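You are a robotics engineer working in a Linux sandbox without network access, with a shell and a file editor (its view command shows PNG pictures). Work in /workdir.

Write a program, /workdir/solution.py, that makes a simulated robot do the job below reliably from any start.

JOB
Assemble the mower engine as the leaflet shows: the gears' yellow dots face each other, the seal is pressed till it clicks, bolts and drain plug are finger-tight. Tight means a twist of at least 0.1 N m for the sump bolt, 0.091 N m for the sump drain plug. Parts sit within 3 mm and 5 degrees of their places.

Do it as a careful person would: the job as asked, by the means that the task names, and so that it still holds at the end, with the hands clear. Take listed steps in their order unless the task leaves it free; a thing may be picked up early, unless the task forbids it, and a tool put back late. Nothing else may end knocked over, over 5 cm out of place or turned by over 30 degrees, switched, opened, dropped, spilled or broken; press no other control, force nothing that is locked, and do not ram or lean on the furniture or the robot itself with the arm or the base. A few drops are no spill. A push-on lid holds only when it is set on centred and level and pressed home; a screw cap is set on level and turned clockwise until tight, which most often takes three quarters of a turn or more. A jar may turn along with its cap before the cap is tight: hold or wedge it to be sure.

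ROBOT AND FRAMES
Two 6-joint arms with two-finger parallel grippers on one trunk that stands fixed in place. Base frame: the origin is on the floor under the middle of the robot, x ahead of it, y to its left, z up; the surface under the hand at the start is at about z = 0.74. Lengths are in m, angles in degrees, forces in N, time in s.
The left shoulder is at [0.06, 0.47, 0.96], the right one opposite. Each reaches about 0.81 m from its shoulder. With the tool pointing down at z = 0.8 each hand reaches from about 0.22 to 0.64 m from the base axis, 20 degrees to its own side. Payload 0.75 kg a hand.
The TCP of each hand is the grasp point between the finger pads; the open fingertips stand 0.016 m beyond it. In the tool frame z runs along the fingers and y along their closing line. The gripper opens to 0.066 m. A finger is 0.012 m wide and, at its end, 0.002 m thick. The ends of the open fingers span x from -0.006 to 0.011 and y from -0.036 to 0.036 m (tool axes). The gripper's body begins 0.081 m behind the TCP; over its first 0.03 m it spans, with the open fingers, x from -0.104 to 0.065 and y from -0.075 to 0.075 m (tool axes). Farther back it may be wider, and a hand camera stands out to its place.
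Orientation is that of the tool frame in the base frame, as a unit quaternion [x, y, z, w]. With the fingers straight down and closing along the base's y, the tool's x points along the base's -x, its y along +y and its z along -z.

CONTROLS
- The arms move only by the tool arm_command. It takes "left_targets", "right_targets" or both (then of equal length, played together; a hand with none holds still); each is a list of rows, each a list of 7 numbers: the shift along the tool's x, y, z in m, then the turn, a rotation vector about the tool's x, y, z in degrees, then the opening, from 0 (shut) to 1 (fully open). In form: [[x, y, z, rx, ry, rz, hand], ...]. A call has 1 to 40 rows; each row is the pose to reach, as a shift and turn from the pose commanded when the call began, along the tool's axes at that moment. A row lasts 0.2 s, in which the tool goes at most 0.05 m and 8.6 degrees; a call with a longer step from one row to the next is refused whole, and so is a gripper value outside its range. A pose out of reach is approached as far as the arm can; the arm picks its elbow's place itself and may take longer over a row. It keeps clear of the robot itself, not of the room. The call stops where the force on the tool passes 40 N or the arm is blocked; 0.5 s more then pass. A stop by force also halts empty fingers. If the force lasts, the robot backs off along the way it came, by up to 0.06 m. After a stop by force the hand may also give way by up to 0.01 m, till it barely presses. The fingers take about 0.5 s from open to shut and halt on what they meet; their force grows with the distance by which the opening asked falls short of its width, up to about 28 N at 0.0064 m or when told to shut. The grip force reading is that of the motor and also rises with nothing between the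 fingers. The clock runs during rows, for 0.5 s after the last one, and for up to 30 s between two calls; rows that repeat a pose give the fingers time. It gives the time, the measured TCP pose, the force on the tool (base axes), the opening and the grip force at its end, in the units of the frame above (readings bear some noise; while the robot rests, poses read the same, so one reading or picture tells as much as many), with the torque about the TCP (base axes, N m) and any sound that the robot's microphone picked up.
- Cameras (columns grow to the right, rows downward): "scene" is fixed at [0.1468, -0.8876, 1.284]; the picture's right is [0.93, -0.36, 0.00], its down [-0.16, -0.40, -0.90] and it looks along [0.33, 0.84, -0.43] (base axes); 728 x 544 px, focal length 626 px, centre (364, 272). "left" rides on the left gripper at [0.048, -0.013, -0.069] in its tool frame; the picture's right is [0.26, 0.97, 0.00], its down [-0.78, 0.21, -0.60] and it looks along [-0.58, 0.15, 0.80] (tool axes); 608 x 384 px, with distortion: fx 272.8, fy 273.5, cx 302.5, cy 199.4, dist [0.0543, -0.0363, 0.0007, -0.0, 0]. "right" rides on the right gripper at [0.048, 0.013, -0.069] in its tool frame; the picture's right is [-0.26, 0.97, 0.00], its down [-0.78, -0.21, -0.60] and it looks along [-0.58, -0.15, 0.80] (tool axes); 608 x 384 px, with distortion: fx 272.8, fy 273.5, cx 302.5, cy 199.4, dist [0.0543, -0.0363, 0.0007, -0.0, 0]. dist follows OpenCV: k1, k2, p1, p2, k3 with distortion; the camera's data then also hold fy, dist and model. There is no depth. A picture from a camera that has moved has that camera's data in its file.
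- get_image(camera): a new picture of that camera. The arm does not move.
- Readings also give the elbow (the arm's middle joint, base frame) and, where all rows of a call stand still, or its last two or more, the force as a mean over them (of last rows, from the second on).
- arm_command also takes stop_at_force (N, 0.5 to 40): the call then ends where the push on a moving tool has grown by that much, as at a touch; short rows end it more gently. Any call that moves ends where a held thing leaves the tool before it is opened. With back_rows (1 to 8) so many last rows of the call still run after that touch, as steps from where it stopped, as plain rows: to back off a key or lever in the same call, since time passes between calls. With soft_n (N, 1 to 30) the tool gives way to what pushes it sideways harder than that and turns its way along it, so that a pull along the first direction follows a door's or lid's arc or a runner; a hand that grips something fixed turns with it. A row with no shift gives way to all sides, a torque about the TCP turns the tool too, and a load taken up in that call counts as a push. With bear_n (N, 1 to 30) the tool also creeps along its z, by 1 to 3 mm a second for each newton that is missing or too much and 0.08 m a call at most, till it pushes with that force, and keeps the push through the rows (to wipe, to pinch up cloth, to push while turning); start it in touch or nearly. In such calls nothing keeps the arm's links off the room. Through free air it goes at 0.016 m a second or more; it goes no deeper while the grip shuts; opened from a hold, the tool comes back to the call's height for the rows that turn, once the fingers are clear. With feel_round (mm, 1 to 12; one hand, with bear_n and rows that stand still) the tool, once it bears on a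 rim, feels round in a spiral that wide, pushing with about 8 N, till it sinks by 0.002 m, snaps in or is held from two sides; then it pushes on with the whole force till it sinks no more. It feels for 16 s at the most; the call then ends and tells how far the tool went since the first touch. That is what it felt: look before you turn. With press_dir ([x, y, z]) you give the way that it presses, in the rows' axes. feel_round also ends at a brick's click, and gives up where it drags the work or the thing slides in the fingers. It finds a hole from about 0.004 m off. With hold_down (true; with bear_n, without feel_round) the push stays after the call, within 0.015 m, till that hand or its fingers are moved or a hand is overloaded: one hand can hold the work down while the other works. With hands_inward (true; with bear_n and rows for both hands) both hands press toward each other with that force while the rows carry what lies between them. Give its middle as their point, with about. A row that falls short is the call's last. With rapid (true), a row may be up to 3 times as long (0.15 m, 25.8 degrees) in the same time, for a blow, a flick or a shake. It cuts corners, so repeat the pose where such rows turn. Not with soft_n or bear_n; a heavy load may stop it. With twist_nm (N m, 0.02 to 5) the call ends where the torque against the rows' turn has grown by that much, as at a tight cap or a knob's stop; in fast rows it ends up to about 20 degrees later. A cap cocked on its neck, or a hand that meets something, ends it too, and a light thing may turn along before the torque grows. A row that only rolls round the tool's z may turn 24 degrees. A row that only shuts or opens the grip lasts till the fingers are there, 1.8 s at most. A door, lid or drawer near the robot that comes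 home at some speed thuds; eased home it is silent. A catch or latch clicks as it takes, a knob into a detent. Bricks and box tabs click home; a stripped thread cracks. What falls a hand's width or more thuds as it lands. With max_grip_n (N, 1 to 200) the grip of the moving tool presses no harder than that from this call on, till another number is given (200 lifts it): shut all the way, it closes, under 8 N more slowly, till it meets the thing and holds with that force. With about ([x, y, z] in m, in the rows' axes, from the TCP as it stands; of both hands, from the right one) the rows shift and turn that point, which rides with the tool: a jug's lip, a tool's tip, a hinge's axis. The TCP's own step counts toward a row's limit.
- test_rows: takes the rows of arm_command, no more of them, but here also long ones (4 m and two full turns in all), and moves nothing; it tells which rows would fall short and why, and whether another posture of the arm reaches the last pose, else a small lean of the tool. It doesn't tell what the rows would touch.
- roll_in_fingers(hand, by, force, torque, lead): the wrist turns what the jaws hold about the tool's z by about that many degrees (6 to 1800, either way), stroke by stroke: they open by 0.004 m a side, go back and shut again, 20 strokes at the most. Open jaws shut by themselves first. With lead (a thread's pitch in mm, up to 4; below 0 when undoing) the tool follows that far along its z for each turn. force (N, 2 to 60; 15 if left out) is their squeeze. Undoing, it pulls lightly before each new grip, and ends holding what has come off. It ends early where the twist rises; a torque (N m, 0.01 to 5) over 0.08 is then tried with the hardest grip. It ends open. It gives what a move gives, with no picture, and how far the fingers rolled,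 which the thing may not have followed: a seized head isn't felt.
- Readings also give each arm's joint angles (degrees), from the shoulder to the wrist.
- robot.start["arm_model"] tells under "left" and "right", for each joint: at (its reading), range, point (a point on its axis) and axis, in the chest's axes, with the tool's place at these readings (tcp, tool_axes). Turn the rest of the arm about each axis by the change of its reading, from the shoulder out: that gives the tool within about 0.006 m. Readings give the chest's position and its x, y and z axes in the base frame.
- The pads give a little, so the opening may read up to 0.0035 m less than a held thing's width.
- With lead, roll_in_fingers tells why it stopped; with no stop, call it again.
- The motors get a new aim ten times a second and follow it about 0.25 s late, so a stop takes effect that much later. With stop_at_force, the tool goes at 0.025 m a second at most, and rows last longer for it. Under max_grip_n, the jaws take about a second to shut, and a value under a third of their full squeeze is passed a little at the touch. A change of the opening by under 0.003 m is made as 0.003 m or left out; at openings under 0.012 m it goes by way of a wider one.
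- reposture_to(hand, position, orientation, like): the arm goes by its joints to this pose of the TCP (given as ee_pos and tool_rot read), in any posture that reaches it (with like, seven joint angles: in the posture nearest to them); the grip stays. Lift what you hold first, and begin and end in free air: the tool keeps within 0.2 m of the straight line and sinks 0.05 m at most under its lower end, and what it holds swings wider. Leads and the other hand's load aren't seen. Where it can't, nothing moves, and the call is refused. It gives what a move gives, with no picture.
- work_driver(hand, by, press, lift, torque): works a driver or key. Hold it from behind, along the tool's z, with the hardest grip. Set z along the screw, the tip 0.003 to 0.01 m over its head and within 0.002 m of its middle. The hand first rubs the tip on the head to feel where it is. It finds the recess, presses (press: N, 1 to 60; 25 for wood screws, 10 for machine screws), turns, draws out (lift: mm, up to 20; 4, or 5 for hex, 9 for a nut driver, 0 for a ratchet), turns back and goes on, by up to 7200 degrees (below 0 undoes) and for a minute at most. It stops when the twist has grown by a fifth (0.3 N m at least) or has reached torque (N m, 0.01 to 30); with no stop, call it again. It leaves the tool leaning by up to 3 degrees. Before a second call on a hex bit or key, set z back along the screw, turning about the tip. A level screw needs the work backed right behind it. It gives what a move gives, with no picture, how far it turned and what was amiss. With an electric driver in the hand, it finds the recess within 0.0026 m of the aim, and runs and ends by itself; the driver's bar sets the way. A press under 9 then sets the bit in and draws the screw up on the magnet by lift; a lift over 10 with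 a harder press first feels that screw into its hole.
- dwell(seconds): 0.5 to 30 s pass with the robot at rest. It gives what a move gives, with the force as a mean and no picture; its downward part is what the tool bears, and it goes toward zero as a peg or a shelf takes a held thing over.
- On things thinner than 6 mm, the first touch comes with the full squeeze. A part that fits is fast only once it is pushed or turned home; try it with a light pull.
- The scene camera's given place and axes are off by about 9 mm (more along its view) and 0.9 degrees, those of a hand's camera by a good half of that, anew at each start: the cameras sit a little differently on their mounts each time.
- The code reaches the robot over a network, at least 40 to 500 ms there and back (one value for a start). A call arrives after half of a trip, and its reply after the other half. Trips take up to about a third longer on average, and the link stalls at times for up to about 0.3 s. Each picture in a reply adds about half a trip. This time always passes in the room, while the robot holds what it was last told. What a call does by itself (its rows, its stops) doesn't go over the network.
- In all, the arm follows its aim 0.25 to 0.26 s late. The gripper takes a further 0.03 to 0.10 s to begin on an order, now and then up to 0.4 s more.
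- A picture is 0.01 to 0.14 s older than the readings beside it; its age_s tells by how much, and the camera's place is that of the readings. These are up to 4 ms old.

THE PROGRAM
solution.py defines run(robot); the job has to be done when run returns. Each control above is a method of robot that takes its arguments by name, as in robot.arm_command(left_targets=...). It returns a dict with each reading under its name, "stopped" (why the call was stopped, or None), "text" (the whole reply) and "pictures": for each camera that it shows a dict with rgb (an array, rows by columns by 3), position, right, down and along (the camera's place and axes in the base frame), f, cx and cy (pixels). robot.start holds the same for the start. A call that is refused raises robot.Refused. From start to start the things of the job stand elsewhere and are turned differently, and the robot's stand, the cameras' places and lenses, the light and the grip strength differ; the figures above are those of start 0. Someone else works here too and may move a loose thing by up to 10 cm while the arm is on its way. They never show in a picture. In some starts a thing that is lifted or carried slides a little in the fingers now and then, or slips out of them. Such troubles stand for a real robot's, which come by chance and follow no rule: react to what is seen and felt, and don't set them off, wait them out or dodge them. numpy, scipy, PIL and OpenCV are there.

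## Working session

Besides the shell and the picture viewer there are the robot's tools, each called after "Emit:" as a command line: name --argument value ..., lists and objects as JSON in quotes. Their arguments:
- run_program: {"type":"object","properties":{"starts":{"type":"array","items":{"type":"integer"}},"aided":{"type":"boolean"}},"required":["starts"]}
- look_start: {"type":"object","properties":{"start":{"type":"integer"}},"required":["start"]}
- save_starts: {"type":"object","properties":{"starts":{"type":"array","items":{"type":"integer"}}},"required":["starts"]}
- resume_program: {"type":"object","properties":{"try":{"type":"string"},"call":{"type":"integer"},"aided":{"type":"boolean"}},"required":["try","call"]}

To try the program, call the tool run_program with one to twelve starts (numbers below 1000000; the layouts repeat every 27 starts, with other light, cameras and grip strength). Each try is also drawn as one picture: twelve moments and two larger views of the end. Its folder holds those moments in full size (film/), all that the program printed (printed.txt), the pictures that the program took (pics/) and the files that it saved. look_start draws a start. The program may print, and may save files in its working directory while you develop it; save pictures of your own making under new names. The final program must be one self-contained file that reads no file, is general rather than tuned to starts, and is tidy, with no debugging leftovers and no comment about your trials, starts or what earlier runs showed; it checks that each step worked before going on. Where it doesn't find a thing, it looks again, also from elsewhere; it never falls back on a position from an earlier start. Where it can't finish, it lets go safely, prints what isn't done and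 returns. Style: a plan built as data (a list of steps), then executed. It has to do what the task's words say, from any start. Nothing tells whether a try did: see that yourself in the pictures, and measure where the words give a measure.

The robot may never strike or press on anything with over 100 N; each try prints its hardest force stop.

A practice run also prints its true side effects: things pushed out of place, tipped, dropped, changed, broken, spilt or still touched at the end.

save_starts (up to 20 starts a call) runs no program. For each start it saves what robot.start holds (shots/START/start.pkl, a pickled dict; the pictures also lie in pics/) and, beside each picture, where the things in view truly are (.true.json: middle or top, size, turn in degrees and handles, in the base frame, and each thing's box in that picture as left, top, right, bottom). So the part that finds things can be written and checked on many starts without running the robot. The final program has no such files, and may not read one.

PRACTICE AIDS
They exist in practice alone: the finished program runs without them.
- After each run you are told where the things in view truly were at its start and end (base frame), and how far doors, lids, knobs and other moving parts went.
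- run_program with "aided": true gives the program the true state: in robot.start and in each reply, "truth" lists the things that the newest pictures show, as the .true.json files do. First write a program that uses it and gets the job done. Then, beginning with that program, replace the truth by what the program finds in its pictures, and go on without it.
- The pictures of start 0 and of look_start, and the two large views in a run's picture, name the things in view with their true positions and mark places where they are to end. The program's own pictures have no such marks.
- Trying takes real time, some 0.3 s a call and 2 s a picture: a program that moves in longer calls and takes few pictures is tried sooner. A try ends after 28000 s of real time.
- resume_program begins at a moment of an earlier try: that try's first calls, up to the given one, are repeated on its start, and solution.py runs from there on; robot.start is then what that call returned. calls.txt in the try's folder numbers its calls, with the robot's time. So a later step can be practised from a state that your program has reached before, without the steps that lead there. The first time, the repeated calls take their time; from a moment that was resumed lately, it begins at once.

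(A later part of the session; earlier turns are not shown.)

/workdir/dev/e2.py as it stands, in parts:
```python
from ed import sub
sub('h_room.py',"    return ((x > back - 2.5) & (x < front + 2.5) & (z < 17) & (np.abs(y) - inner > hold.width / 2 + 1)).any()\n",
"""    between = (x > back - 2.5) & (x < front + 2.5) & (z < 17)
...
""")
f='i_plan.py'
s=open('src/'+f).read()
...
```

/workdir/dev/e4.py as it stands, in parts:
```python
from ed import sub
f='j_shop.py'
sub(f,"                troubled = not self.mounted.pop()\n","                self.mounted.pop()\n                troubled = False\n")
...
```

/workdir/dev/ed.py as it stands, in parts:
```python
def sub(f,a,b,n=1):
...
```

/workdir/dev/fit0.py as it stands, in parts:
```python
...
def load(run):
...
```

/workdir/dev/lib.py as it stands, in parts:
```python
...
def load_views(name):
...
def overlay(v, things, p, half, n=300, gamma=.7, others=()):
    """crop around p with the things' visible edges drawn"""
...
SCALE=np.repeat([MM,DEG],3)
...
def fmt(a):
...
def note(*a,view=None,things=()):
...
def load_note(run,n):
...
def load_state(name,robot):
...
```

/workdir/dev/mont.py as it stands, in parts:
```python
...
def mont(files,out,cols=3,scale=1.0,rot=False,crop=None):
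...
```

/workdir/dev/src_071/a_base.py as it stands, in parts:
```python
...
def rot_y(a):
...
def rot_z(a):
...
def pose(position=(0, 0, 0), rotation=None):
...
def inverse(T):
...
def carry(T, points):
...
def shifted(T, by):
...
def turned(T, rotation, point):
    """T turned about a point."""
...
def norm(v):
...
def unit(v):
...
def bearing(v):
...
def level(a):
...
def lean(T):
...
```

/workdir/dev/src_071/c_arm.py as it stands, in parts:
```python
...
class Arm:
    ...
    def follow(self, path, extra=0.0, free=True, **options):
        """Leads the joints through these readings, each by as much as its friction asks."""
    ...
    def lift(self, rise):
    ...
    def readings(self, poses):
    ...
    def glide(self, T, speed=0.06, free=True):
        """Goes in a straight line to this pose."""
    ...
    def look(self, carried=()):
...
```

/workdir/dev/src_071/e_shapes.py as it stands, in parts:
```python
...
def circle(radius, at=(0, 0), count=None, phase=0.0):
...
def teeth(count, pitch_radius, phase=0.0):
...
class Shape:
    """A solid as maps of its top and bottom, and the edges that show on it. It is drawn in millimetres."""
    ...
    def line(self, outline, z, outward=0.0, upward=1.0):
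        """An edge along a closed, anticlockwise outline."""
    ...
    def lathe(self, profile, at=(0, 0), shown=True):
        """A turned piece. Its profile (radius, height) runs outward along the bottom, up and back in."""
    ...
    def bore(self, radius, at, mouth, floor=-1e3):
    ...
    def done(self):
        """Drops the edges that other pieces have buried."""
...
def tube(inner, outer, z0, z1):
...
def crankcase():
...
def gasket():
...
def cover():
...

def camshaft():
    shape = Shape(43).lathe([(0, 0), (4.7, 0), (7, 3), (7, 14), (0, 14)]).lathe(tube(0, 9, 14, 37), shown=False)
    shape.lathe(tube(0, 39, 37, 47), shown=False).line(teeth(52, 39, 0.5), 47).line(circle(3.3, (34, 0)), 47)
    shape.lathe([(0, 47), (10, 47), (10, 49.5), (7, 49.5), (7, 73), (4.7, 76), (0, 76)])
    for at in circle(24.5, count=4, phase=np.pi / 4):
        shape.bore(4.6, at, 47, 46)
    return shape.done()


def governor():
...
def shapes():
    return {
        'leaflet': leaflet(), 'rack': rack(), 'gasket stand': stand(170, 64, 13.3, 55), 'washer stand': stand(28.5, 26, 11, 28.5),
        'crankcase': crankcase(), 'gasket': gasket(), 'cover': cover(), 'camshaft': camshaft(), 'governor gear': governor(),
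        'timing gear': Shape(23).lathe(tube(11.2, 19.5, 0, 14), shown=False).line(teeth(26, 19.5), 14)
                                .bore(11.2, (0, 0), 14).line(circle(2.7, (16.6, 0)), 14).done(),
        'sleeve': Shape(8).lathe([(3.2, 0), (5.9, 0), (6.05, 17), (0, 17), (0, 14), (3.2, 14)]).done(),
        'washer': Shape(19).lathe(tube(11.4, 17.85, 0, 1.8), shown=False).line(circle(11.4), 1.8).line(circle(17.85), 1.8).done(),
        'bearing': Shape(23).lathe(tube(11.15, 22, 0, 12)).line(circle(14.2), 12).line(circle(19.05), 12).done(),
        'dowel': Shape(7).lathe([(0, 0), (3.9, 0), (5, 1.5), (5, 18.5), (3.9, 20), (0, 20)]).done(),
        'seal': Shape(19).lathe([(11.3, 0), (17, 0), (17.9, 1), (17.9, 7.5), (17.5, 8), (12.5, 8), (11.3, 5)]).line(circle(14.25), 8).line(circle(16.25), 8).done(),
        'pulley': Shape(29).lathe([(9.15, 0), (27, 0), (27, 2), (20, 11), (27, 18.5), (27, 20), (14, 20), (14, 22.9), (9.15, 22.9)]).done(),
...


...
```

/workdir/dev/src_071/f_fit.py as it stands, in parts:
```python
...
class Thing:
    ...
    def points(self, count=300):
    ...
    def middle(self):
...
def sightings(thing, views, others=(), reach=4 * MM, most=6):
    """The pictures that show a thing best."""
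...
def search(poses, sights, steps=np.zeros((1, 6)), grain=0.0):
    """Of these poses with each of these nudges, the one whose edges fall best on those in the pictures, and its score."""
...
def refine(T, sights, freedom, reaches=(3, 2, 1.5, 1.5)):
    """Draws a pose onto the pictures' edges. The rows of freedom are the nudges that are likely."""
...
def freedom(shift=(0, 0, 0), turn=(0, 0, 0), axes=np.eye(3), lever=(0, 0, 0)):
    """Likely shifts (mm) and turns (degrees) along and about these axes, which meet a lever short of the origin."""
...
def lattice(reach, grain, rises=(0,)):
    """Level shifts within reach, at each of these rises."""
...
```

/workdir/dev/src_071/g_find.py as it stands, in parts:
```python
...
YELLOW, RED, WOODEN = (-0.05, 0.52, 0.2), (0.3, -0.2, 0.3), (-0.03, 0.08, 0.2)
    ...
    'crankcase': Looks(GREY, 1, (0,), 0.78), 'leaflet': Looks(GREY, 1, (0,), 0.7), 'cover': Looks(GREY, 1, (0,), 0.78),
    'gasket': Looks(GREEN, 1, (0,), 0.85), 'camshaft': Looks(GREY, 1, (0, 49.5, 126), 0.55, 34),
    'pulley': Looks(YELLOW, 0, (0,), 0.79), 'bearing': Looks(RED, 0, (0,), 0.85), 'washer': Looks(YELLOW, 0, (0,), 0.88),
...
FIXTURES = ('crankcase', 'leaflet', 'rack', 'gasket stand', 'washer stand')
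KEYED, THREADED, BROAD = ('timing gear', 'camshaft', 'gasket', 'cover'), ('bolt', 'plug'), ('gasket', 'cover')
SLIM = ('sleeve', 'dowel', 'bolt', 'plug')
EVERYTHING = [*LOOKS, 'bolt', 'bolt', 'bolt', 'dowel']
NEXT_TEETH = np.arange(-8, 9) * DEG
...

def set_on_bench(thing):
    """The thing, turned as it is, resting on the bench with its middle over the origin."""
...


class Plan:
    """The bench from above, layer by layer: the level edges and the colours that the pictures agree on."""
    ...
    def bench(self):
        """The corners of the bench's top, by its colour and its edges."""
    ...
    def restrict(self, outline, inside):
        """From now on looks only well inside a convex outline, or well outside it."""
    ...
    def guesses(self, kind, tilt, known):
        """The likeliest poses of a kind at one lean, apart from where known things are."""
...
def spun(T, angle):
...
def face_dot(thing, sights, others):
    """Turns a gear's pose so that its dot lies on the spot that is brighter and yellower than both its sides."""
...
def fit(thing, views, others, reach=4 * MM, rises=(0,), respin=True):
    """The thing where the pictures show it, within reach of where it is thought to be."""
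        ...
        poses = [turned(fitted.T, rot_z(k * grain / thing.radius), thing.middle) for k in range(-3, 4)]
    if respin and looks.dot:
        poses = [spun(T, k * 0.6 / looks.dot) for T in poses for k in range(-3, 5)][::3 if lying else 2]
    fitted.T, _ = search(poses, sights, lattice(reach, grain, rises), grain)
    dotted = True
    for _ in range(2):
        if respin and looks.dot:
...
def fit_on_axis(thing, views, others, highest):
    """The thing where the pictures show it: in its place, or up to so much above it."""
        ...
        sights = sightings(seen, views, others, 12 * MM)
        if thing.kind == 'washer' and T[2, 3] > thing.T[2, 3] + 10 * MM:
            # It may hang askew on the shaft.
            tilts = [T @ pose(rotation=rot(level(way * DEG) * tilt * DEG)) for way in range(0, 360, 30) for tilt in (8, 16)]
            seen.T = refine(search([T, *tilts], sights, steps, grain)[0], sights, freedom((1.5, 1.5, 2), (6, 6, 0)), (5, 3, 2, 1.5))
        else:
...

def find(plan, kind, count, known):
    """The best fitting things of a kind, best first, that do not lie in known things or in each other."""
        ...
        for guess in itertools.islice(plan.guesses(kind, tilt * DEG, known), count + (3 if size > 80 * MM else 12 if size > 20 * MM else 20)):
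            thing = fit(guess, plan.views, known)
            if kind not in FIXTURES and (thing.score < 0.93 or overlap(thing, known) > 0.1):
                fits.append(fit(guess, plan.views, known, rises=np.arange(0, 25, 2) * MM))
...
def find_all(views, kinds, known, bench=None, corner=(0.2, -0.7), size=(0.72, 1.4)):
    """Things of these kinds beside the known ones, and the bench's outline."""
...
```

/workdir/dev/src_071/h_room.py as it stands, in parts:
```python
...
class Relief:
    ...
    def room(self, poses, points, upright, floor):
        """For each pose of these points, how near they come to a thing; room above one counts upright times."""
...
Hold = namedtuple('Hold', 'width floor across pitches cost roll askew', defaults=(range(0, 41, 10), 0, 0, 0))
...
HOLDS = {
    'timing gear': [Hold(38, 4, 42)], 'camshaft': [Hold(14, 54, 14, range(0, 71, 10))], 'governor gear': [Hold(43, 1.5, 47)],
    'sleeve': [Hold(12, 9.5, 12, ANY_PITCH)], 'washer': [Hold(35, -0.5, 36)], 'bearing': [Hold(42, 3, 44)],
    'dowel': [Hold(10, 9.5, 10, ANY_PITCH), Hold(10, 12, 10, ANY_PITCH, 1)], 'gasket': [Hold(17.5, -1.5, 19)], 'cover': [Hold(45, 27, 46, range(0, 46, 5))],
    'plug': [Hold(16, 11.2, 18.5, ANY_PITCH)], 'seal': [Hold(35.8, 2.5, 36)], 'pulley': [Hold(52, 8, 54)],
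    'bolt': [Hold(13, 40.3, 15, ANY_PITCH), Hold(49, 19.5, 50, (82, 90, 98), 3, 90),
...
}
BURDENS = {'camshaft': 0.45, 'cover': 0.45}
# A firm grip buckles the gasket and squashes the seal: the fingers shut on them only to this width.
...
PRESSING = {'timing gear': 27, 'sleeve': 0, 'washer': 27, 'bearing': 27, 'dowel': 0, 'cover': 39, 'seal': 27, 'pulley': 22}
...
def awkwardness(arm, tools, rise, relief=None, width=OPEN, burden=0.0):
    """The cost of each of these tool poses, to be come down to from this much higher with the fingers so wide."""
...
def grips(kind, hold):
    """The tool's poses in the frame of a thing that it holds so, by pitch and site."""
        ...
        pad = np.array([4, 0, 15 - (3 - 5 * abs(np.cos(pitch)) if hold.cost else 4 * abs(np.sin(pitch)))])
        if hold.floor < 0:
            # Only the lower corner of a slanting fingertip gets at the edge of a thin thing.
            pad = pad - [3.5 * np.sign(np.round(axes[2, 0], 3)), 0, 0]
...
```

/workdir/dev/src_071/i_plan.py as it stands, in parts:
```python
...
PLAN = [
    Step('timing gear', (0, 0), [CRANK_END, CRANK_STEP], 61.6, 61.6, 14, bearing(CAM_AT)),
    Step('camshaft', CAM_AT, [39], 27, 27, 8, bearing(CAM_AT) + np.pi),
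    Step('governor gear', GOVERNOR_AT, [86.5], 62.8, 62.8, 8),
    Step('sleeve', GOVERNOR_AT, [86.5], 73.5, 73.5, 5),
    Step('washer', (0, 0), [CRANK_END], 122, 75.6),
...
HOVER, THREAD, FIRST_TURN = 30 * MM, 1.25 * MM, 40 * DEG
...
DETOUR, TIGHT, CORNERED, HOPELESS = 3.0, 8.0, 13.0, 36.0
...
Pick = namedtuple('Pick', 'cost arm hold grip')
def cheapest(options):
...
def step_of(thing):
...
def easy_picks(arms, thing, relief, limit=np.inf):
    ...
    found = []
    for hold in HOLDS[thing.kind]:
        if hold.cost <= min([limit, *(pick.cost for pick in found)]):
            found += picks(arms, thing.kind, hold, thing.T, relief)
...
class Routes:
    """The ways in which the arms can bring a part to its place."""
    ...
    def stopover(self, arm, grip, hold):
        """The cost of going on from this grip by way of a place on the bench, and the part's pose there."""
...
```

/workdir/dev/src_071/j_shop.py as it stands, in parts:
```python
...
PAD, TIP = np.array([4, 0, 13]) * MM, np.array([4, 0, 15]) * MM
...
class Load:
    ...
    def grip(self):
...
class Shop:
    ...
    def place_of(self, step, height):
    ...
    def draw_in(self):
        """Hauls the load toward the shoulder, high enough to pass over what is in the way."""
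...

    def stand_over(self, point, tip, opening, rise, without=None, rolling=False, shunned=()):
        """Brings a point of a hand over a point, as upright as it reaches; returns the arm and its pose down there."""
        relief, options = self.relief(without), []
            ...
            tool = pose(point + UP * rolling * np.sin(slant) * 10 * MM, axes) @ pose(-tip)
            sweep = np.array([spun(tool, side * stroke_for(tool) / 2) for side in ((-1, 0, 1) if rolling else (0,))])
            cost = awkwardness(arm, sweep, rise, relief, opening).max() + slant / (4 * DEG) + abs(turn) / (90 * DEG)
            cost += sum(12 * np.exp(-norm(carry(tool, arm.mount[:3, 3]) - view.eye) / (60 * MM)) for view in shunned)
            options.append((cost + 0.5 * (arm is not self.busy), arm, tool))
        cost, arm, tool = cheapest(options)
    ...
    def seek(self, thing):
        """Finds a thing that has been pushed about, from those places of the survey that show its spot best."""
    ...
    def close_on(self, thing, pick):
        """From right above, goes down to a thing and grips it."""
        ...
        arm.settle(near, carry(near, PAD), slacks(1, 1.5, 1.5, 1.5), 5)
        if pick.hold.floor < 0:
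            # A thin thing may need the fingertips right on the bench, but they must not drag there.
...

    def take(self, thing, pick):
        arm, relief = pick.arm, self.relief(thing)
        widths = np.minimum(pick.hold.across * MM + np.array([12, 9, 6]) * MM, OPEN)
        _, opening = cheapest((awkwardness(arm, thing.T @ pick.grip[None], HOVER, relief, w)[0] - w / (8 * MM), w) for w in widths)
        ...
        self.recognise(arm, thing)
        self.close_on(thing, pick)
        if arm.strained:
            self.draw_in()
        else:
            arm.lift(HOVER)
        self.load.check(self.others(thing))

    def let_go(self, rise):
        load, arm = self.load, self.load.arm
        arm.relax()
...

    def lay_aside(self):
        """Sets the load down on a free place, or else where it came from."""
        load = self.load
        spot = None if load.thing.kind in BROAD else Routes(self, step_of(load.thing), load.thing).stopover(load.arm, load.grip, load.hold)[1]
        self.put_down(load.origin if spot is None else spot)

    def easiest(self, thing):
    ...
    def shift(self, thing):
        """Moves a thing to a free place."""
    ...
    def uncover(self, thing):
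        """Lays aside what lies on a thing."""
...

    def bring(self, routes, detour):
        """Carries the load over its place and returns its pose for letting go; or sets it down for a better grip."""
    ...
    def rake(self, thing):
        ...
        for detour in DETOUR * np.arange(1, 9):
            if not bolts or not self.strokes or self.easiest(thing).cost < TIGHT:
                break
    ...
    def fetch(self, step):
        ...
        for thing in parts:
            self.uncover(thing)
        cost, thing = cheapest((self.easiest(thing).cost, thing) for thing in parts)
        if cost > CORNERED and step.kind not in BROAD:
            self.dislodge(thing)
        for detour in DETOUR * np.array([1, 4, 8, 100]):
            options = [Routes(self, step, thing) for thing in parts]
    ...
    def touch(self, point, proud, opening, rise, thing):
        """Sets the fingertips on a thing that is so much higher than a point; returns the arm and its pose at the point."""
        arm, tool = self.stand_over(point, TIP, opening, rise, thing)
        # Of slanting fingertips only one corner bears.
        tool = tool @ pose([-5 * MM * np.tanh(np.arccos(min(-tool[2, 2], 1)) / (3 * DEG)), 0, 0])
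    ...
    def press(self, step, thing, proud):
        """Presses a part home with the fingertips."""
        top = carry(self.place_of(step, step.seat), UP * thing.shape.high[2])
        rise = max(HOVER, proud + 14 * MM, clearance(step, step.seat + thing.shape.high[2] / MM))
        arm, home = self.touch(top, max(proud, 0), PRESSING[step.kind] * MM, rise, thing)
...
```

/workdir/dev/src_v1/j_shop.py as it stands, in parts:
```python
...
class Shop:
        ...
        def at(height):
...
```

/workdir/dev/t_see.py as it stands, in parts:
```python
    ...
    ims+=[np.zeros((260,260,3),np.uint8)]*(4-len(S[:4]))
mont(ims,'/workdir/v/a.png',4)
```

View /workdir/runs/071_start458454/film.png

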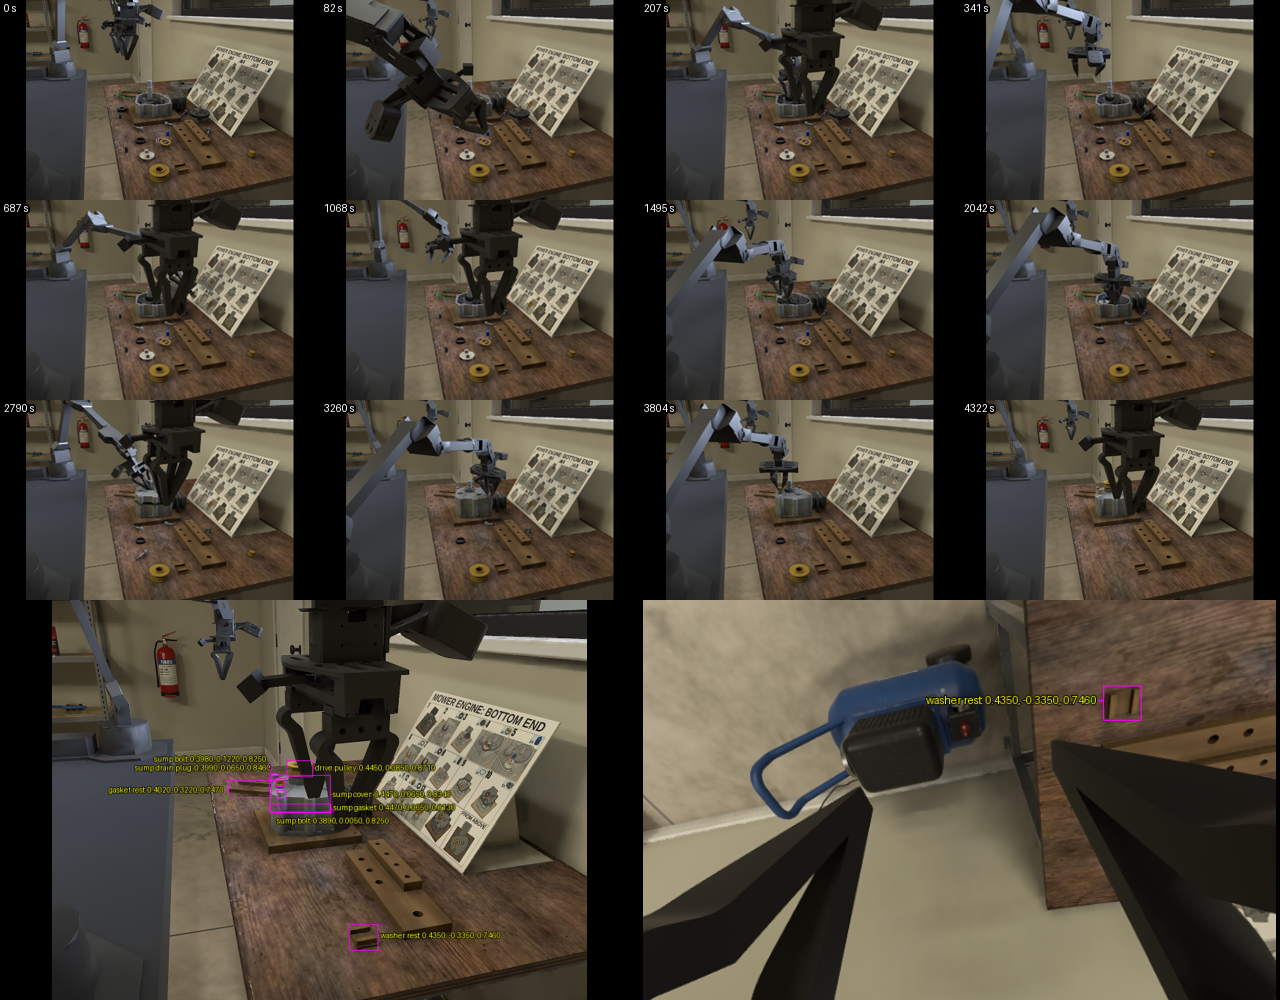

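```bash
cd /workdir/dev; python - <<'X'
from ed import sub
sub('e_shapes.py',""".line(teeth(52, 39, 0.5), 47).line(circle(3.3, (34, 0)), 47)
""",""".line(teeth(52, 39, 0.5), 47).line(teeth(52, 39, 0.5), 37, -3, -1).line(circle(3.3, (34, 0)), 47)
""")
sub('e_shapes.py',"""        shape.bore(4.6, at, 47, 46)
""","""        shape.bore(4.6, at, 47, 46).line(circle(4.6, at), 37, 0, -1)
""")
sub('g_find.py',"""        if respin and looks.dot:
            fitted.T, dotted = face_dot(fitted, sights, others)
        elif respin and looks.repeats > 1 and looks.colour is not WOODEN:
            turns = np.arange(0, 360 / looks.repeats, 12) * DEG
""","""        if respin and looks.dot and not upside_down(thing):
            fitted.T, dotted = face_dot(fitted, sights, others)
        elif respin and (looks.dot or looks.repeats > 1) and looks.colour is not WOODEN:
            turns = np.arange(0, 360 / looks.repeats, 7 if looks.dot else 12) * DEG
""")
sub('g_find.py',"""def set_on_bench(thing):""","""def upside_down(thing):
    return thing.kind == 'camshaft' and lean(thing.T) > 90 * DEG


def set_on_bench(thing):""")
X
cat > t_cam.py <<'X'
from lib import *
import lib
def report(kind,count,F): print([('%.2f'%f.score,fmt(f.middle/MM),'l%.0f'%(lean(f.T)/DEG),'z%.1f'%((f.points(3000)[:,2].min()-BENCH)/MM),np.round(f.parts,2)) for f in F[:3]])
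lib.report=report
ims=[]
for a in sys.argv[1:]:
    run,n=a.split('/')
    A,V,D=load_views('/workdir/runs/%s/survey%s.pkl'%(run,n));K,bench=pickle.load(open('/workdir/runs/%s/known%s.pkl'%(run,n),'rb'));K=[Thing(*k) for k in K if k[0]!='camshaft']
    t0=time.time();F,_=find_all(V,['camshaft'],K,bench);print(a,'t%.0f'%(time.time()-t0))
    if F: ims+=[overlay(s.view,F,F[0].middle,.06,300) for s in sightings(F[0],V,K)[:4]]
mont(ims,'/workdir/v/a.png',4)
X
ls /workdir/runs/053_start35 | head -20 | tr '\n' ' '; OMP_NUM_THREADS=1 python t_cam.py 071_start532048/2 071_start532048/3 071_start458454/2 071_start458454/3
```

```text
calls.txt film film.png known1.pkl known2.pkl known3.pkl known4.pkl known5.pkl log.txt pics printed.txt s0.pkl s1.pkl solution.py survey1.pkl survey2.pkl survey3.pkl survey4.pkl survey5.pkl texts.txt [('0.55', '[394.0 150.9 798.8]', 'l124', 'z22.3', array([0.32, 0.58])), ('0.46', '[631.7 402.3 779.1]', 'l125', 'z3.1', array([0.25, 0.74])), ('0.45', '[416.2 66.9 794.7]', 'l127', 'z19.0', array([0.26, 0.95]))]
071_start532048/2 t47
[('0.51', '[397.3 156.4 799.8]', 'l123', 'z23.4', array([0.3, 0.7])), ('0.45', '[413.7 68.7 795.4]', 'l126', 'z20.5', array([0.26, 0.98])), ('0.44', '[717.3 -330.2 775.1]', 'l127', 'z-0.6', array([0.24, 0.97]))]
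071_start532048/3 t44
[('0.93', '[590.0 -26.4 769.0]', 'l50', 'z-0.6', array([0.51, 0.97])), ('0.33', '[690.7 429.4 778.0]', 'l0', 'z0.0', array([0.18, 0.62])), ('0.27', '[452.3 7.2 778.0]', 'l0', 'z0.0', array([0.15, 0.88]))]
071_start458454/2 t18
[('0.61', '[552.7 419.5 768.4]', 'l49', 'z-0.2', array([0.34, 0.91])), ('0.46', '[403.3 119.5 799.5]', 'l123', 'z22.7', array([0.27, 0.78])), ('0.40', '[655.6 389.1 775.9]', 'l125', 'z0.8', array([0.22, 0.72]))]
071_start458454/3 t50
```

View /workdir/v/a.png

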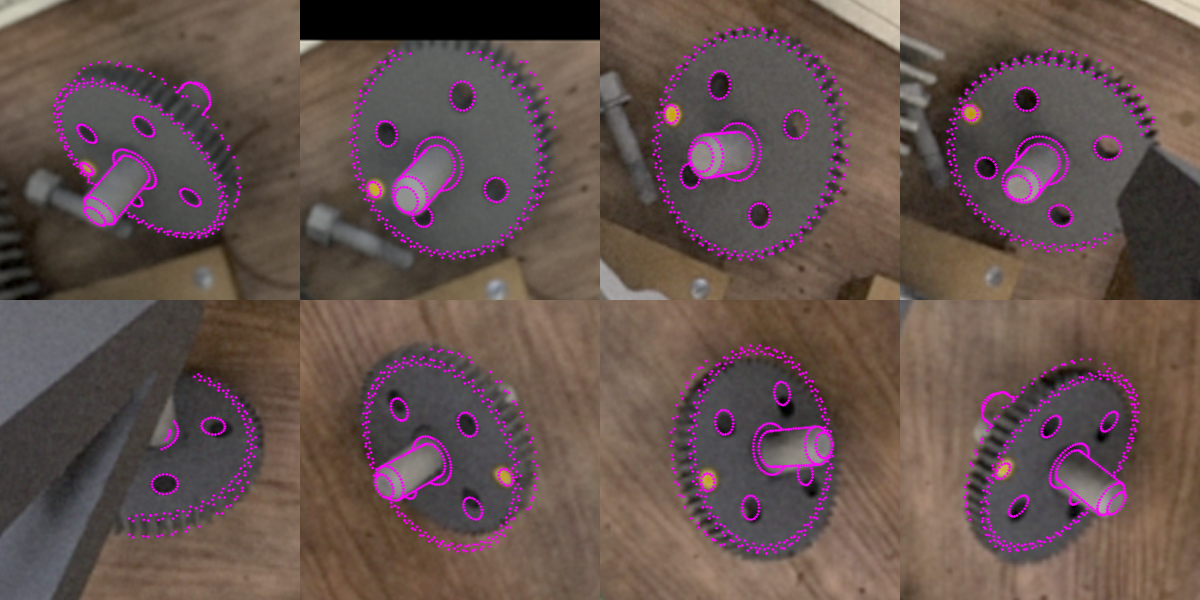

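```bash
cd /workdir/dev; cat > t_cam2.py <<'X'
from lib import *
import lib
def rough():
    s=Shape(43).lathe([(0,0),(4.7,0),(7,3),(7,14),(0,14)]).lathe(tube(0,9,14,37),shown=False).lathe(tube(0,39.5,37,47))
    return s.lathe([(0,47),(7,47),(7,73),(4.7,76),(0,76)]).done()
SHAPES['rough']=rough()
ims=[]
for a,p in (('071_start532048/2',(.715,-.328)),('071_start532048/3',(.715,-.328)),('071_start532048/4',(.715,-.328)),('071_start458454/3',(.552,.415)),('071_start458454/2',(.59,-.026))):
    run,n=a.split('/')
    A,V,D=load_views('/workdir/runs/%s/survey%s.pkl'%(run,n));K,bench=pickle.load(open('/workdir/runs/%s/known%s.pkl'%(run,n),'rb'));K=[Thing(*k) for k in K if k[0]!='camshaft']
    plan=Plan(V,(0.2,-0.7),(0.72,1.4));plan.restrict(bench+unit(bench-bench.mean(0))*12*MM,True)
    for l in K:
        if l.kind=='leaflet': plan.restrict(l.points(20000),False)
    print(a)
    for tilt in (49.5,126):
        t0=time.time();G=list(itertools.islice(plan.guesses('camshaft',tilt*DEG,K),13))
        for i,g in enumerate(G):
            if norm(g.middle[:2]-p)<.04:
                t0=time.time();r=Thing('rough',g.T)
                for turns,reach,grain in ((np.arange(-180,180,12),15*MM,3*MM),(np.arange(-9,10,3),4.5*MM,1.5*MM)):
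                    s=sightings(r,V,K,40*MM)
                    if len(turns)>10:
                        res=[search([T],sightings(r.at(T),V,K,25*MM,3),lattice(reach,grain),grain) for T in [turned(r.T,rot_z(k*DEG),r.middle) for k in turns]]
                        r.T,sc=max(res,key=lambda x:x[1])
                    else: r.T,sc=search([turned(r.T,rot_z(k*DEG),r.middle) for k in turns],s,lattice(reach,grain),grain)
                r.T=refine(r.T,sightings(r,V,K),freedom((2,2,1.5),(2,2,3)))
                f=fit(g.at(r.T),V,K)
                print(' ',tilt,i,fmt(g.middle/MM),'head %.0f'%(bearing(g.T[:,2])/DEG),'->',fmt(f.middle/MM),'head %.0f lean %.0f'%(bearing(f.T[:,2])/DEG,lean(f.T)/DEG),'rough %.2f'%sc,'%.2f'%f.score,'t%.1f'%(time.time()-t0))
                if f.score>.7 and len(ims)<12: ims+=[overlay(s.view,[f],f.middle,.06,300) for s in sightings(f,V,K)[:2]]
mont(ims,'/workdir/v/a.png',4)
X
OMP_NUM_THREADS=1 python t_cam2.py
```

```text
071_start532048/2
  49.5 0 [716.0 -332.0 769.2] head -11 -> [716.6 -328.7 770.8] head -28 lean 46 rough 0.37 0.33 t0.8
  126 0 [714.0 -334.0 775.9] head 171 -> [719.9 -329.1 775.7] head 151 lean 128 rough 0.33 0.41 t1.0
071_start532048/3
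  49.5 0 [714.0 -324.0 769.2] head -45 -> [715.1 -330.3 772.9] head -29 lean 47 rough 0.32 0.33 t0.9
  126 0 [716.0 -326.0 775.9] head 137 -> [716.9 -334.3 774.2] head 142 lean 128 rough 0.30 0.47 t1.1
071_start532048/4
  49.5 0 [716.0 -332.0 769.2] head -11 -> [717.7 -327.3 769.9] head -30 lean 47 rough 0.36 0.36 t0.8
  126 0 [710.0 -336.0 775.9] head 178 -> [716.6 -330.4 773.9] head 142 lean 133 rough 0.32 0.57 t1.0
071_start458454/3
  49.5 0 [552.0 418.0 769.2] head -18 -> [551.7 414.8 769.1] head 2 lean 51 rough 0.59 0.84 t0.8
  126 0 [558.0 420.0 775.9] head 164 -> [557.9 415.2 774.1] head -178 lean 130 rough 0.47 0.66 t1.0
071_start458454/2
  49.5 0 [588.0 -26.0 769.2] head 123 -> [590.0 -26.4 769.0] head 134 lean 50 rough 0.58 0.94 t1.1
  126 0 [588.0 -26.0 775.9] head -49 -> [585.8 -22.0 774.0] head -46 lean 130 rough 0.40 0.72 t1.3
```

```bash
cd /workdir/dev; cat > t_cam3.py <<'X'
from lib import *
def rough():
    s=Shape(43).lathe([(0,0),(4.7,0),(7,3),(7,14),(0,14)]).lathe(tube(0,9,14,37),shown=False).lathe(tube(0,39.5,37,47))
    return s.lathe([(0,47),(7,47),(7,73),(4.7,76),(0,76)]).done()
SHAPES['rough']=rough()
ims=[]
for a,p in (('071_start532048/2',(.715,-.328)),('071_start532048/3',(.715,-.328))):
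    run,n=a.split('/')
    A,V,D=load_views('/workdir/runs/%s/survey%s.pkl'%(run,n));K,bench=pickle.load(open('/workdir/runs/%s/known%s.pkl'%(run,n),'rb'));K=[Thing(*k) for k in K if k[0]!='camshaft']
    res=[]
    for tilt in range(118,150,3):
        for head in range(120,180,4):
            r=set_on_bench(Thing('rough',pose(rotation=rot_z(head*DEG)@rot_y(tilt*DEG))));r.T[:2,3]+=p
            T,sc=search([r.T],sightings(r,V,K,25*MM,4),lattice(12*MM,2*MM,np.array([-2,0,2])*MM),2*MM);res.append((sc,tilt,head,T))
    res.sort(key=lambda x:-x[0]);print([(round(x[0],2),x[1],x[2]) for x in res[:6]])
    r.T=res[0][3];r.T=refine(r.T,sightings(r,V,K),freedom((2,2,1.5),(2,2,3)));f=fit(Thing('camshaft',r.T),V,K)
    print(fmt(f.middle/MM),'head %.0f lean %.0f'%(bearing(f.T[:,2])/DEG,lean(f.T)/DEG),'%.2f'%f.score,(f.points(3000)[:,2].min()-BENCH)/MM)
    ims+=[overlay(s.view,[f],f.middle,.055,330) for s in sightings(f,V,K)[:4]]
mont(ims,'/workdir/v/a.png',4)
X
OMP_NUM_THREADS=1 python t_cam3.py
```

```text
[(np.float64(0.57), 139, 144), (np.float64(0.56), 139, 140), (np.float64(0.55), 142, 144), (np.float64(0.54), 136, 144), (np.float64(0.52), 142, 140), (np.float64(0.52), 136, 140)]
[717.3 -330.5 772.5] head 142 lean 140 0.73 1.0040787365893644
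[(np.float64(0.59), 139, 140), (np.float64(0.57), 139, 144), (np.float64(0.53), 142, 140), (np.float64(0.52), 136, 140), (np.float64(0.52), 136, 144), (np.float64(0.52), 142, 144)]
[717.5 -330.3 771.7] head 142 lean 140 0.77 0.1601969827687011
```

View /workdir/v/a.png

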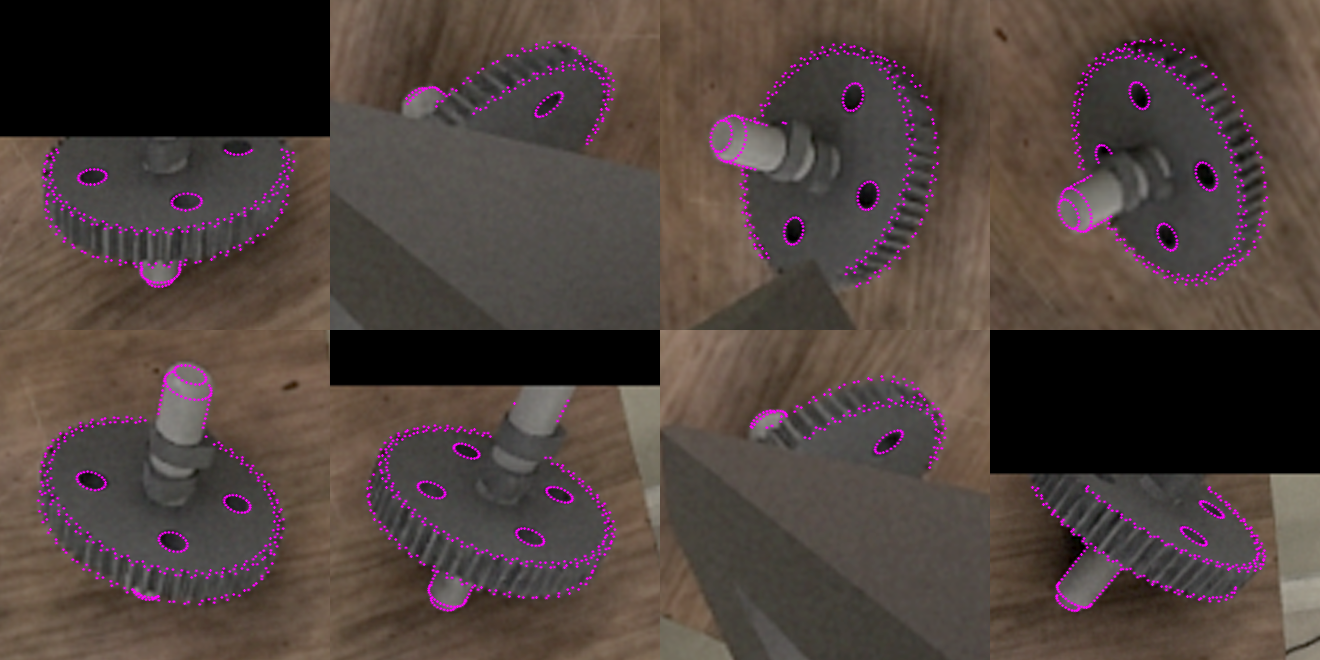

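```bash
cd /workdir/dev; grep -n 'floor < 0' src/*.py | cut -c1-120; python - <<'X'
from ed import sub
# shapes
sub('e_shapes.py',"""        'crankcase': crankcase(), 'gasket': gasket(), 'cover': cover(), 'camshaft': camshaft(), 'governor gear': governor(),
""","""        'crankcase': crankcase(), 'gasket': gasket(), 'cover': cover(), 'camshaft': camshaft(), 'governor gear': governor(),
        'plain camshaft': Shape(43).lathe([(0, 0), (4.7, 0), (7, 3), (7, 14), (0, 14)]).lathe(tube(0, 9, 14, 37), shown=False)
                                   .lathe(tube(0, 39.5, 37, 47)).lathe([(0, 47), (7, 47), (7, 73), (4.7, 76), (0, 76)]).done(),
""")
sub('g_find.py',"(0, 49.5, 126)","(0, 49.5, 140)")
sub('g_find.py',"""SLIM = ('sleeve', 'dowel', 'bolt', 'plug')
""","""SLIM, THIN = ('sleeve', 'dowel', 'bolt', 'plug'), ('washer', 'gasket')
""")
sub('g_find.py',"""def find(plan, kind, count, known):""","""def headed(camshaft, views, others):
    \"\"\"A lying camshaft turned the way that the pictures show; its teeth would mislead this search.\"\"\"
    plain = Thing('plain camshaft', camshaft.T)
    for turns, reach, grain in ((range(-48, 49, 12), 15 * MM, 3 * MM), (range(-9, 10, 3), 4.5 * MM, 1.5 * MM)):
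        poses = [turned(plain.T, rot_z(turn * DEG), plain.middle) for turn in turns]
        plain.T, _ = max((search([T], sightings(plain.at(T), views, others, 25 * MM, 4), lattice(reach, grain), grain) for T in poses),
                         key=lambda found: found[1])
    return camshaft.at(refine(plain.T, sightings(plain, views, others), freedom((2, 2, 0.5), (1, 1, 3))))


def find(plan, kind, count, known):""")
sub('g_find.py',"""            thing = fit(guess, plan.views, known)
            if kind not in FIXTURES""","""            guess = headed(guess, plan.views, known) if kind == 'camshaft' and tilt else guess
            thing = fit(guess, plan.views, known)
            if kind not in FIXTURES""")
# seal tilt
sub('g_find.py',"""        if thing.kind == 'washer' and T[2, 3] > thing.T[2, 3] + 10 * MM:
            # It may hang askew on the shaft.
            tilts = [T @ pose(rotation=rot(level(way * DEG) * tilt * DEG)) for way in range(0, 360, 30) for tilt in (8, 16)]
""","""        if T[2, 3] - thing.T[2, 3] > {'washer': 10 * MM, 'seal': 3 * MM}.get(thing.kind, np.inf):
            # It may hang askew on the shaft.
            tilts = [turned(T, rot(level(way * DEG) * tilt * DEG), seen.middle) for way in range(0, 360, 30) for tilt in (8, 16)]
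""")
# holds
sub('h_room.py',"        if hold.floor < 0:\n            # Only","        if kind in THIN:\n            # Only")
sub('h_room.py',"    if hold.floor < 0:\n        elsewhere","    if kind in THIN:\n        elsewhere")
sub('j_shop.py',"        if pick.hold.floor < 0:","        if thing.kind in THIN:")
sub('h_room.py',"""BURDENS = {""","""# A camshaft that lies upside down is taken by its lower end.
UPENDED = Hold(14, -2, 14, range(100, 181, 10))
BURDENS = {""")
sub('i_plan.py',"    for hold in HOLDS[thing.kind]:\n        if hold.cost <=","    for hold in [UPENDED] if upside_down(thing) else HOLDS[thing.kind]:\n        if hold.cost <=")
open('src/i_plan.py','a').write('''

class Tipping(Routes):
    """The ways in which the arms can tip a camshaft that lies upside down over the rim of its gear."""

    def __init__(self, shop, camshaft):
        super().__init__(shop, step_of(camshaft), camshaft)

    def arc(self, T, count):
        """Its poses from this one till it is past its balance, and the way in which the hand then draws back."""
        ahead, body = unit(-T[:3, 2] * [1, 1, 0]), self.thing.at(T).points()
        rim = carry(T, UP * 42 * MM) + 40 * MM * np.cross(T[:3, 2], np.cross(UP, ahead)) * -1
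        poses = [turned(T, rot(np.cross(UP, ahead) * turn), rim) for turn in np.linspace(0, lean(T) - 75 * DEG, count)]
        return np.array([shifted(P, UP * (body[:, 2].min() - self.thing.at(P).points()[:, 2].min())) for P in poses]), (40 * ahead + 25 * UP) * MM

    def direct(self, T, relief=None):
        (poses, back), table = self.arc(T, 4), grips(self.kind, UPENDED).reshape(-1, 4, 4)
        if relief and relief.room(poses[1:], self.thing.at(pose()).points(), 3.0, -5 * MM).min() < 3 * MM:
            return Pick(np.inf, None, None, None)
        options = []
        for arm in self.arms:
            costs = np.max([awkwardness(arm, P @ table, HOVER, relief, 26 * MM) for P in (*poses, shifted(poses[-1], back))], axis=0)
            options.append(Pick(costs.min(), arm, UPENDED, table[costs.argmin()]))
        return cheapest(options)
''')
sub('j_shop.py','''    def take(self, thing, pick):
        arm, relief = pick.arm, self.relief(thing)
''','''    def grasp(self, thing, pick):
        arm, relief = pick.arm, self.relief(thing)
''')
sub('j_shop.py','''        self.close_on(thing, pick)
        if arm.strained:
            self.draw_in()
        else:
            arm.lift(HOVER)
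''','''        self.close_on(thing, pick)

    def take(self, thing, pick):
        self.grasp(thing, pick)
        if pick.arm.strained:
            self.draw_in()
        else:
            pick.arm.lift(HOVER)
''')
sub('j_shop.py','''    def bring(self, routes, detour):''','''    def turn_over(self, camshaft):
        """Tips the camshaft right side up, or else moves it to where that can be done."""
        routes = Tipping(self, camshaft)
        pick = routes.direct(camshaft.T, routes.relief)
        note('tipping', pick.cost, self.easiest(camshaft).cost)  #dev
        if pick.cost > CORNERED:
            self.shift(camshaft, routes)
        else:
            self.grasp(camshaft, pick)
            arm, (poses, back) = pick.arm, routes.arc(self.load.T, 20)
            arm.burden = 0.0
            arm.follow(arm.readings(poses @ self.load.grip), free=False)
            note('tipped', gap(self.load.T, poses[-1]) / SCALE, arm.force, view=arm.look(), things=[camshaft.at(self.load.T)])  #dev
            camshaft.T, self.load = poses[-1], None
            arm.grip(26 * MM)
            arm.glide(shifted(arm.tool, back), 0.03)
            arm.lift(HOVER)
        self.seek(camshaft)

    def bring(self, routes, detour):''')
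sub('j_shop.py','''    def lay_aside(self):
        """Sets the load down on a free place, or else where it came from."""
        load = self.load
        spot = None if load.thing.kind in BROAD else Routes(self, step_of(load.thing), load.thing).stopover(load.arm, load.grip, load.hold)[1]
''','''    def lay_aside(self):
        """Sets the load down on a free place, or else where it came from."""
        load = self.load
        routes = (Tipping if load.hold == UPENDED else Routes)(self, step_of(load.thing), load.thing)
        spot = None if load.thing.kind in BROAD else routes.stopover(load.arm, load.grip, load.hold)[1]
''')
sub('i_plan.py','''    def __init__(self, shop, camshaft):
        super().__init__(shop, step_of(camshaft), camshaft)

''','')
sub('j_shop.py',"Tipping(self, camshaft)","Tipping(self, step_of(camshaft), camshaft)")
sub('j_shop.py',"self.shift(camshaft, routes)","self.shift(camshaft)")
sub('j_shop.py','''            self.uncover(thing)
        cost, thing''','''            self.uncover(thing)
            for _ in range(3):
                if upside_down(thing):
                    self.turn_over(thing)
        cost, thing''')
sub('j_shop.py',"""            if not bolts or not self.strokes or""","""            if not bolts or not self.strokes or thing.kind in BURDENS or""")
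# sweep
sub('j_shop.py',"for side in ((-1, 0, 1) if rolling else (0,))])","for side in (np.linspace(-1, 1, 7) if rolling else (0,))])")
# press on the high side
sub('j_shop.py','''rolling=False, shunned=()):
        """Brings a point of a hand over a point, as upright as it reaches; returns the arm and its pose down there."""''','''rolling=False, shunned=(), slope=np.zeros(3)):
        """Brings a point of a hand over a point, as upright as it reaches and with one finger up a slope; returns the arm and its pose down there."""''')
sub('j_shop.py',"""            options.append((cost + 0.5 * (arm is not self.busy), arm, tool))""","""            options.append((cost + 200 * (slope @ axes[:, 0]) ** 2 + 0.5 * (arm is not self.busy), arm, tool))""")
sub('j_shop.py',"""        arm, tool = self.stand_over(point, TIP, opening, rise, thing)
""","""        arm, tool = self.stand_over(point, TIP, opening, rise, thing, slope=thing.T[:3, 2] * [1, 1, 0] * (opening > 0))
""")
sub('j_shop.py','''        """Presses a part home with the fingertips."""
        top = carry(self.place_of(step, step.seat), UP * thing.shape.high[2])
''','''        """Presses a part home with the fingertips, its high side first."""
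        top = carry(self.place_of(step, step.seat), UP * thing.shape.high[2])
        proud += np.sin(lean(thing.T)) * PRESSING[step.kind] / 2 * MM
''')
X
cat > t_seal.py <<'X'
from lib import *
import re
def gauges(run,step):
    s=None
    for l in open('/workdir/runs/%s/log.txt'%run):
        w=l.split()
        if len(w)>3 and w[2]=='=====': s=w[3]
        if s==str(step) and ' gauge ' in l: yield int(w[-1][1:]),float(w[-3]),float(w[-2])
for run in sys.argv[2:]:
    k=int(sys.argv[1]);S=load_state('/workdir/runs/%s/s%d.pkl'%(run,k),None);step=PLAN[k];seat=S.place_of(step,step.seat);others=[t for t in S.things if t.kind!=step.kind];out=[]
    for n,p,sc in gauges(run,k):
        v,th,_=load_note(run,n);there=th[0].at(spun(seat,bearing((inverse(seat)@th[0].T)[:,0])))
        f=fit_on_axis(there,[v],others,24*MM)
        extra='l%.0f@%.0f'%(lean(f.T)/DEG,bearing(f.T[:,2])/DEG) if k>1 else ''
        if k<2: T,d=face_dot(f,sightings(f,[v],others),others);extra='dot%s %.0f(%.2f %.2f)'%('+' if d else '-',gap(f.T,T)[5]/DEG,*face_dot.last)
        out.append('#%d %.1f/%.2f>%.1f/%.2f %s'%(n,p,sc,(f.T[2,3]-seat[2,3])/MM,f.score,extra))
    print(run[9:],' | '.join(out))
X
export OMP_NUM_THREADS=1; (python t_cam.py 071_start532048/2 071_start532048/3 071_start458454/2 071_start458454/3 > /tmp/f1.txt 2>&1 & python t_seal.py 15 $(cd ../runs; ls -d 071_* 060_start32) > /tmp/f2.txt 2>&1;  wait); cut -c1-700 /tmp/f1.txt /tmp/f2.txt
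```

```text
src/h_room.py:137:        if hold.floor < 0:
src/h_room.py:153:    if hold.floor < 0:
src/j_shop.py:311:        if pick.hold.floor < 0:
[('0.73', '[717.3 -330.5 772.5]', 'l140', 'z1.0', array([0.4 , 0.94])), ('0.41', '[687.8 505.5 787.5]', 'l137', 'z14.9', array([0.24, 0.63])), ('0.39', '[686.8 449.4 787.6]', 'l138', 'z15.6', array([0.23, 0.85]))]
071_start532048/2 t55
[('0.77', '[717.5 -330.3 771.7]', 'l140', 'z0.2', array([0.42, 0.97])), ('0.48', '[451.0 57.9 782.1]', 'l142', 'z10.3', array([0.28, 0.99])), ('0.40', '[414.4 71.1 788.7]', 'l50', 'z18.6', array([0.23, 0.95]))]
071_start532048/3 t54
[('0.93', '[590.0 -26.4 769.0]', 'l50', 'z-0.6', array([0.51, 0.97])), ('0.33', '[690.7 429.4 778.0]', 'l0', 'z0.0', array([0.18, 0.62])), ('0.27', '[452.3 7.2 778.0]', 'l0', 'z0.0', array([0.15, 0.88]))]
071_start458454/2 t17
[('0.83', '[551.7 414.8 769.1]', 'l51', 'z-0.8', array([0.46, 0.95])), ('0.45', '[450.5 8.3 785.6]', 'l142', 'z14.6', array([0.26, 0.98])), ('0.39', '[435.1 128.2 793.1]', 'l50', 'z23.7', array([0.23, 0.83]))]
071_start458454/3 t58
32 #128 4.2/0.72>7.5/0.85 l17@81 | #129 3.7/0.83>4.4/0.95 l0@125 | #130 3.7/0.77>6.7/0.85 l16@83 | #131 7.5/0.76>7.4/0.84 l16@65 | #132 4.5/0.80>6.9/0.95 l15@64 | #133 6.5/0.73>7.1/0.85 l16@68 | #134 7.4/0.77>7.1/0.86 l17@65 | #135 5.4/0.76>6.5/0.93 l16@64 | #136 4.1/0.75>6.7/0.86 l16@68 | #137 4.8/0.66>6.6/0.87 l16@68 | #138 4.0/0.77>6.7/0.91 l16@63 | #139 4.0/0.72>7.1/0.81 l16@66 | #140 7.5/0.75>7.5/0.85 l17@65 | #141 4.1/0.78>6.7/0.89 l21@86 | #142 6.3/0.72>7.0/0.87 l16@68 | #143 7.5/0.75>7.2/0.87 l17@65 | #144 3.0/0.78>6.6/0.91 l20@86 | #145 3.9/0.76>6.9/0.85 l16@68 | #146 4.5/0.66>6.7/0.88 l16@67 | #147 3.8/0.79>6.7/0.91 l17@63 | #148 4.9/0.70>6.8/0.84 l16@66 | #149 7.8/0.77>7.4/0.86 l1
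190837 #169 7.4/0.75>7.5/0.82 l17@89 | #170 3.5/0.79>4.1/0.85 l8@94 | #171 3.7/0.81>7.2/0.91 l11@111 | #172 1.4/0.97>1.4/0.97 l0@179
365542 #161 7.6/0.79>7.8/0.84 l16@-13 | #162 3.8/0.86>5.8/0.95 l17@-25 | #163 9.1/0.76>7.7/0.85 l17@-49 | #164 4.0/0.86>4.8/0.93 l0@137 | #165 3.7/0.79>7.4/0.88 l16@-50 | #166 3.0/0.73>6.8/0.90 l16@-48 | #167 3.0/0.71>5.4/0.84 l13@-64 | #168 3.2/0.88>3.2/0.88 l0@143 | #169 2.6/0.83>5.4/0.86 l19@-29 | #170 2.7/0.74>7.2/0.87 l17@-22 | #171 3.2/0.88>3.2/0.88 l0@-163 | #172 2.5/0.74>7.2/0.86 l18@12 | #173 2.9/0.77>4.2/0.88 l21@4 | #174 2.9/0.81>7.1/0.93 l11@6 | #175 3.1/0.69>7.1/0.82 l18@13 | #176 3.0/0.69>6.8/0.88 l17@14 | #177 1.1/0.95>1.1/0.95 l0@-41
42019 #172 3.5/0.93>3.5/0.93 l0@70 | #173 4.1/0.75>7.4/0.85 l18@-149 | #174 3.8/0.79>7.0/0.91 l17@-150 | #175 1.6/1.01>1.6/1.01 l0@164
437028 #154 3.9/0.57>7.0/0.79 l15@33 | #155 3.4/0.66>7.4/0.90 l14@30 | #156 4.9/0.75>7.9/0.96 l6@43 | #157 1.5/0.89>1.5/0.89 l0@167
458454 #180 3.6/0.82>6.6/0.86 l11@159 | #181 3.3/0.84>6.3/0.92 l10@-127 | #182 4.4/0.77>6.3/0.81 l11@-133 | #183 1.9/0.88>3.0/0.91 l17@159
532048 #163 3.4/0.99>3.4/0.99 l0@-148 | #164 2.9/0.87>3.2/0.82 l0@135 | #165 1.5/1.01>1.5/1.01 l0@-127
603037 #157 2.4/0.93>2.3/0.93 l0@158 | #158 4.0/0.81>7.5/0.83 l17@151 | #159 4.2/0.80>7.5/0.90 l17@142 | #160 -0.8/0.94>-0.8/0.94 l0@41
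8952 #242 7.2/0.71>4.9/0.87 l17@-143 | #243 7.0/0.74>7.3/0.90 l16@-167 | #244 4.8/0.69>7.6/0.84 l16@-169 | #245 2.2/0.92>2.2/0.92 l0@-87 | #246 0.7/0.94>0.9/0.97 l0@14
```

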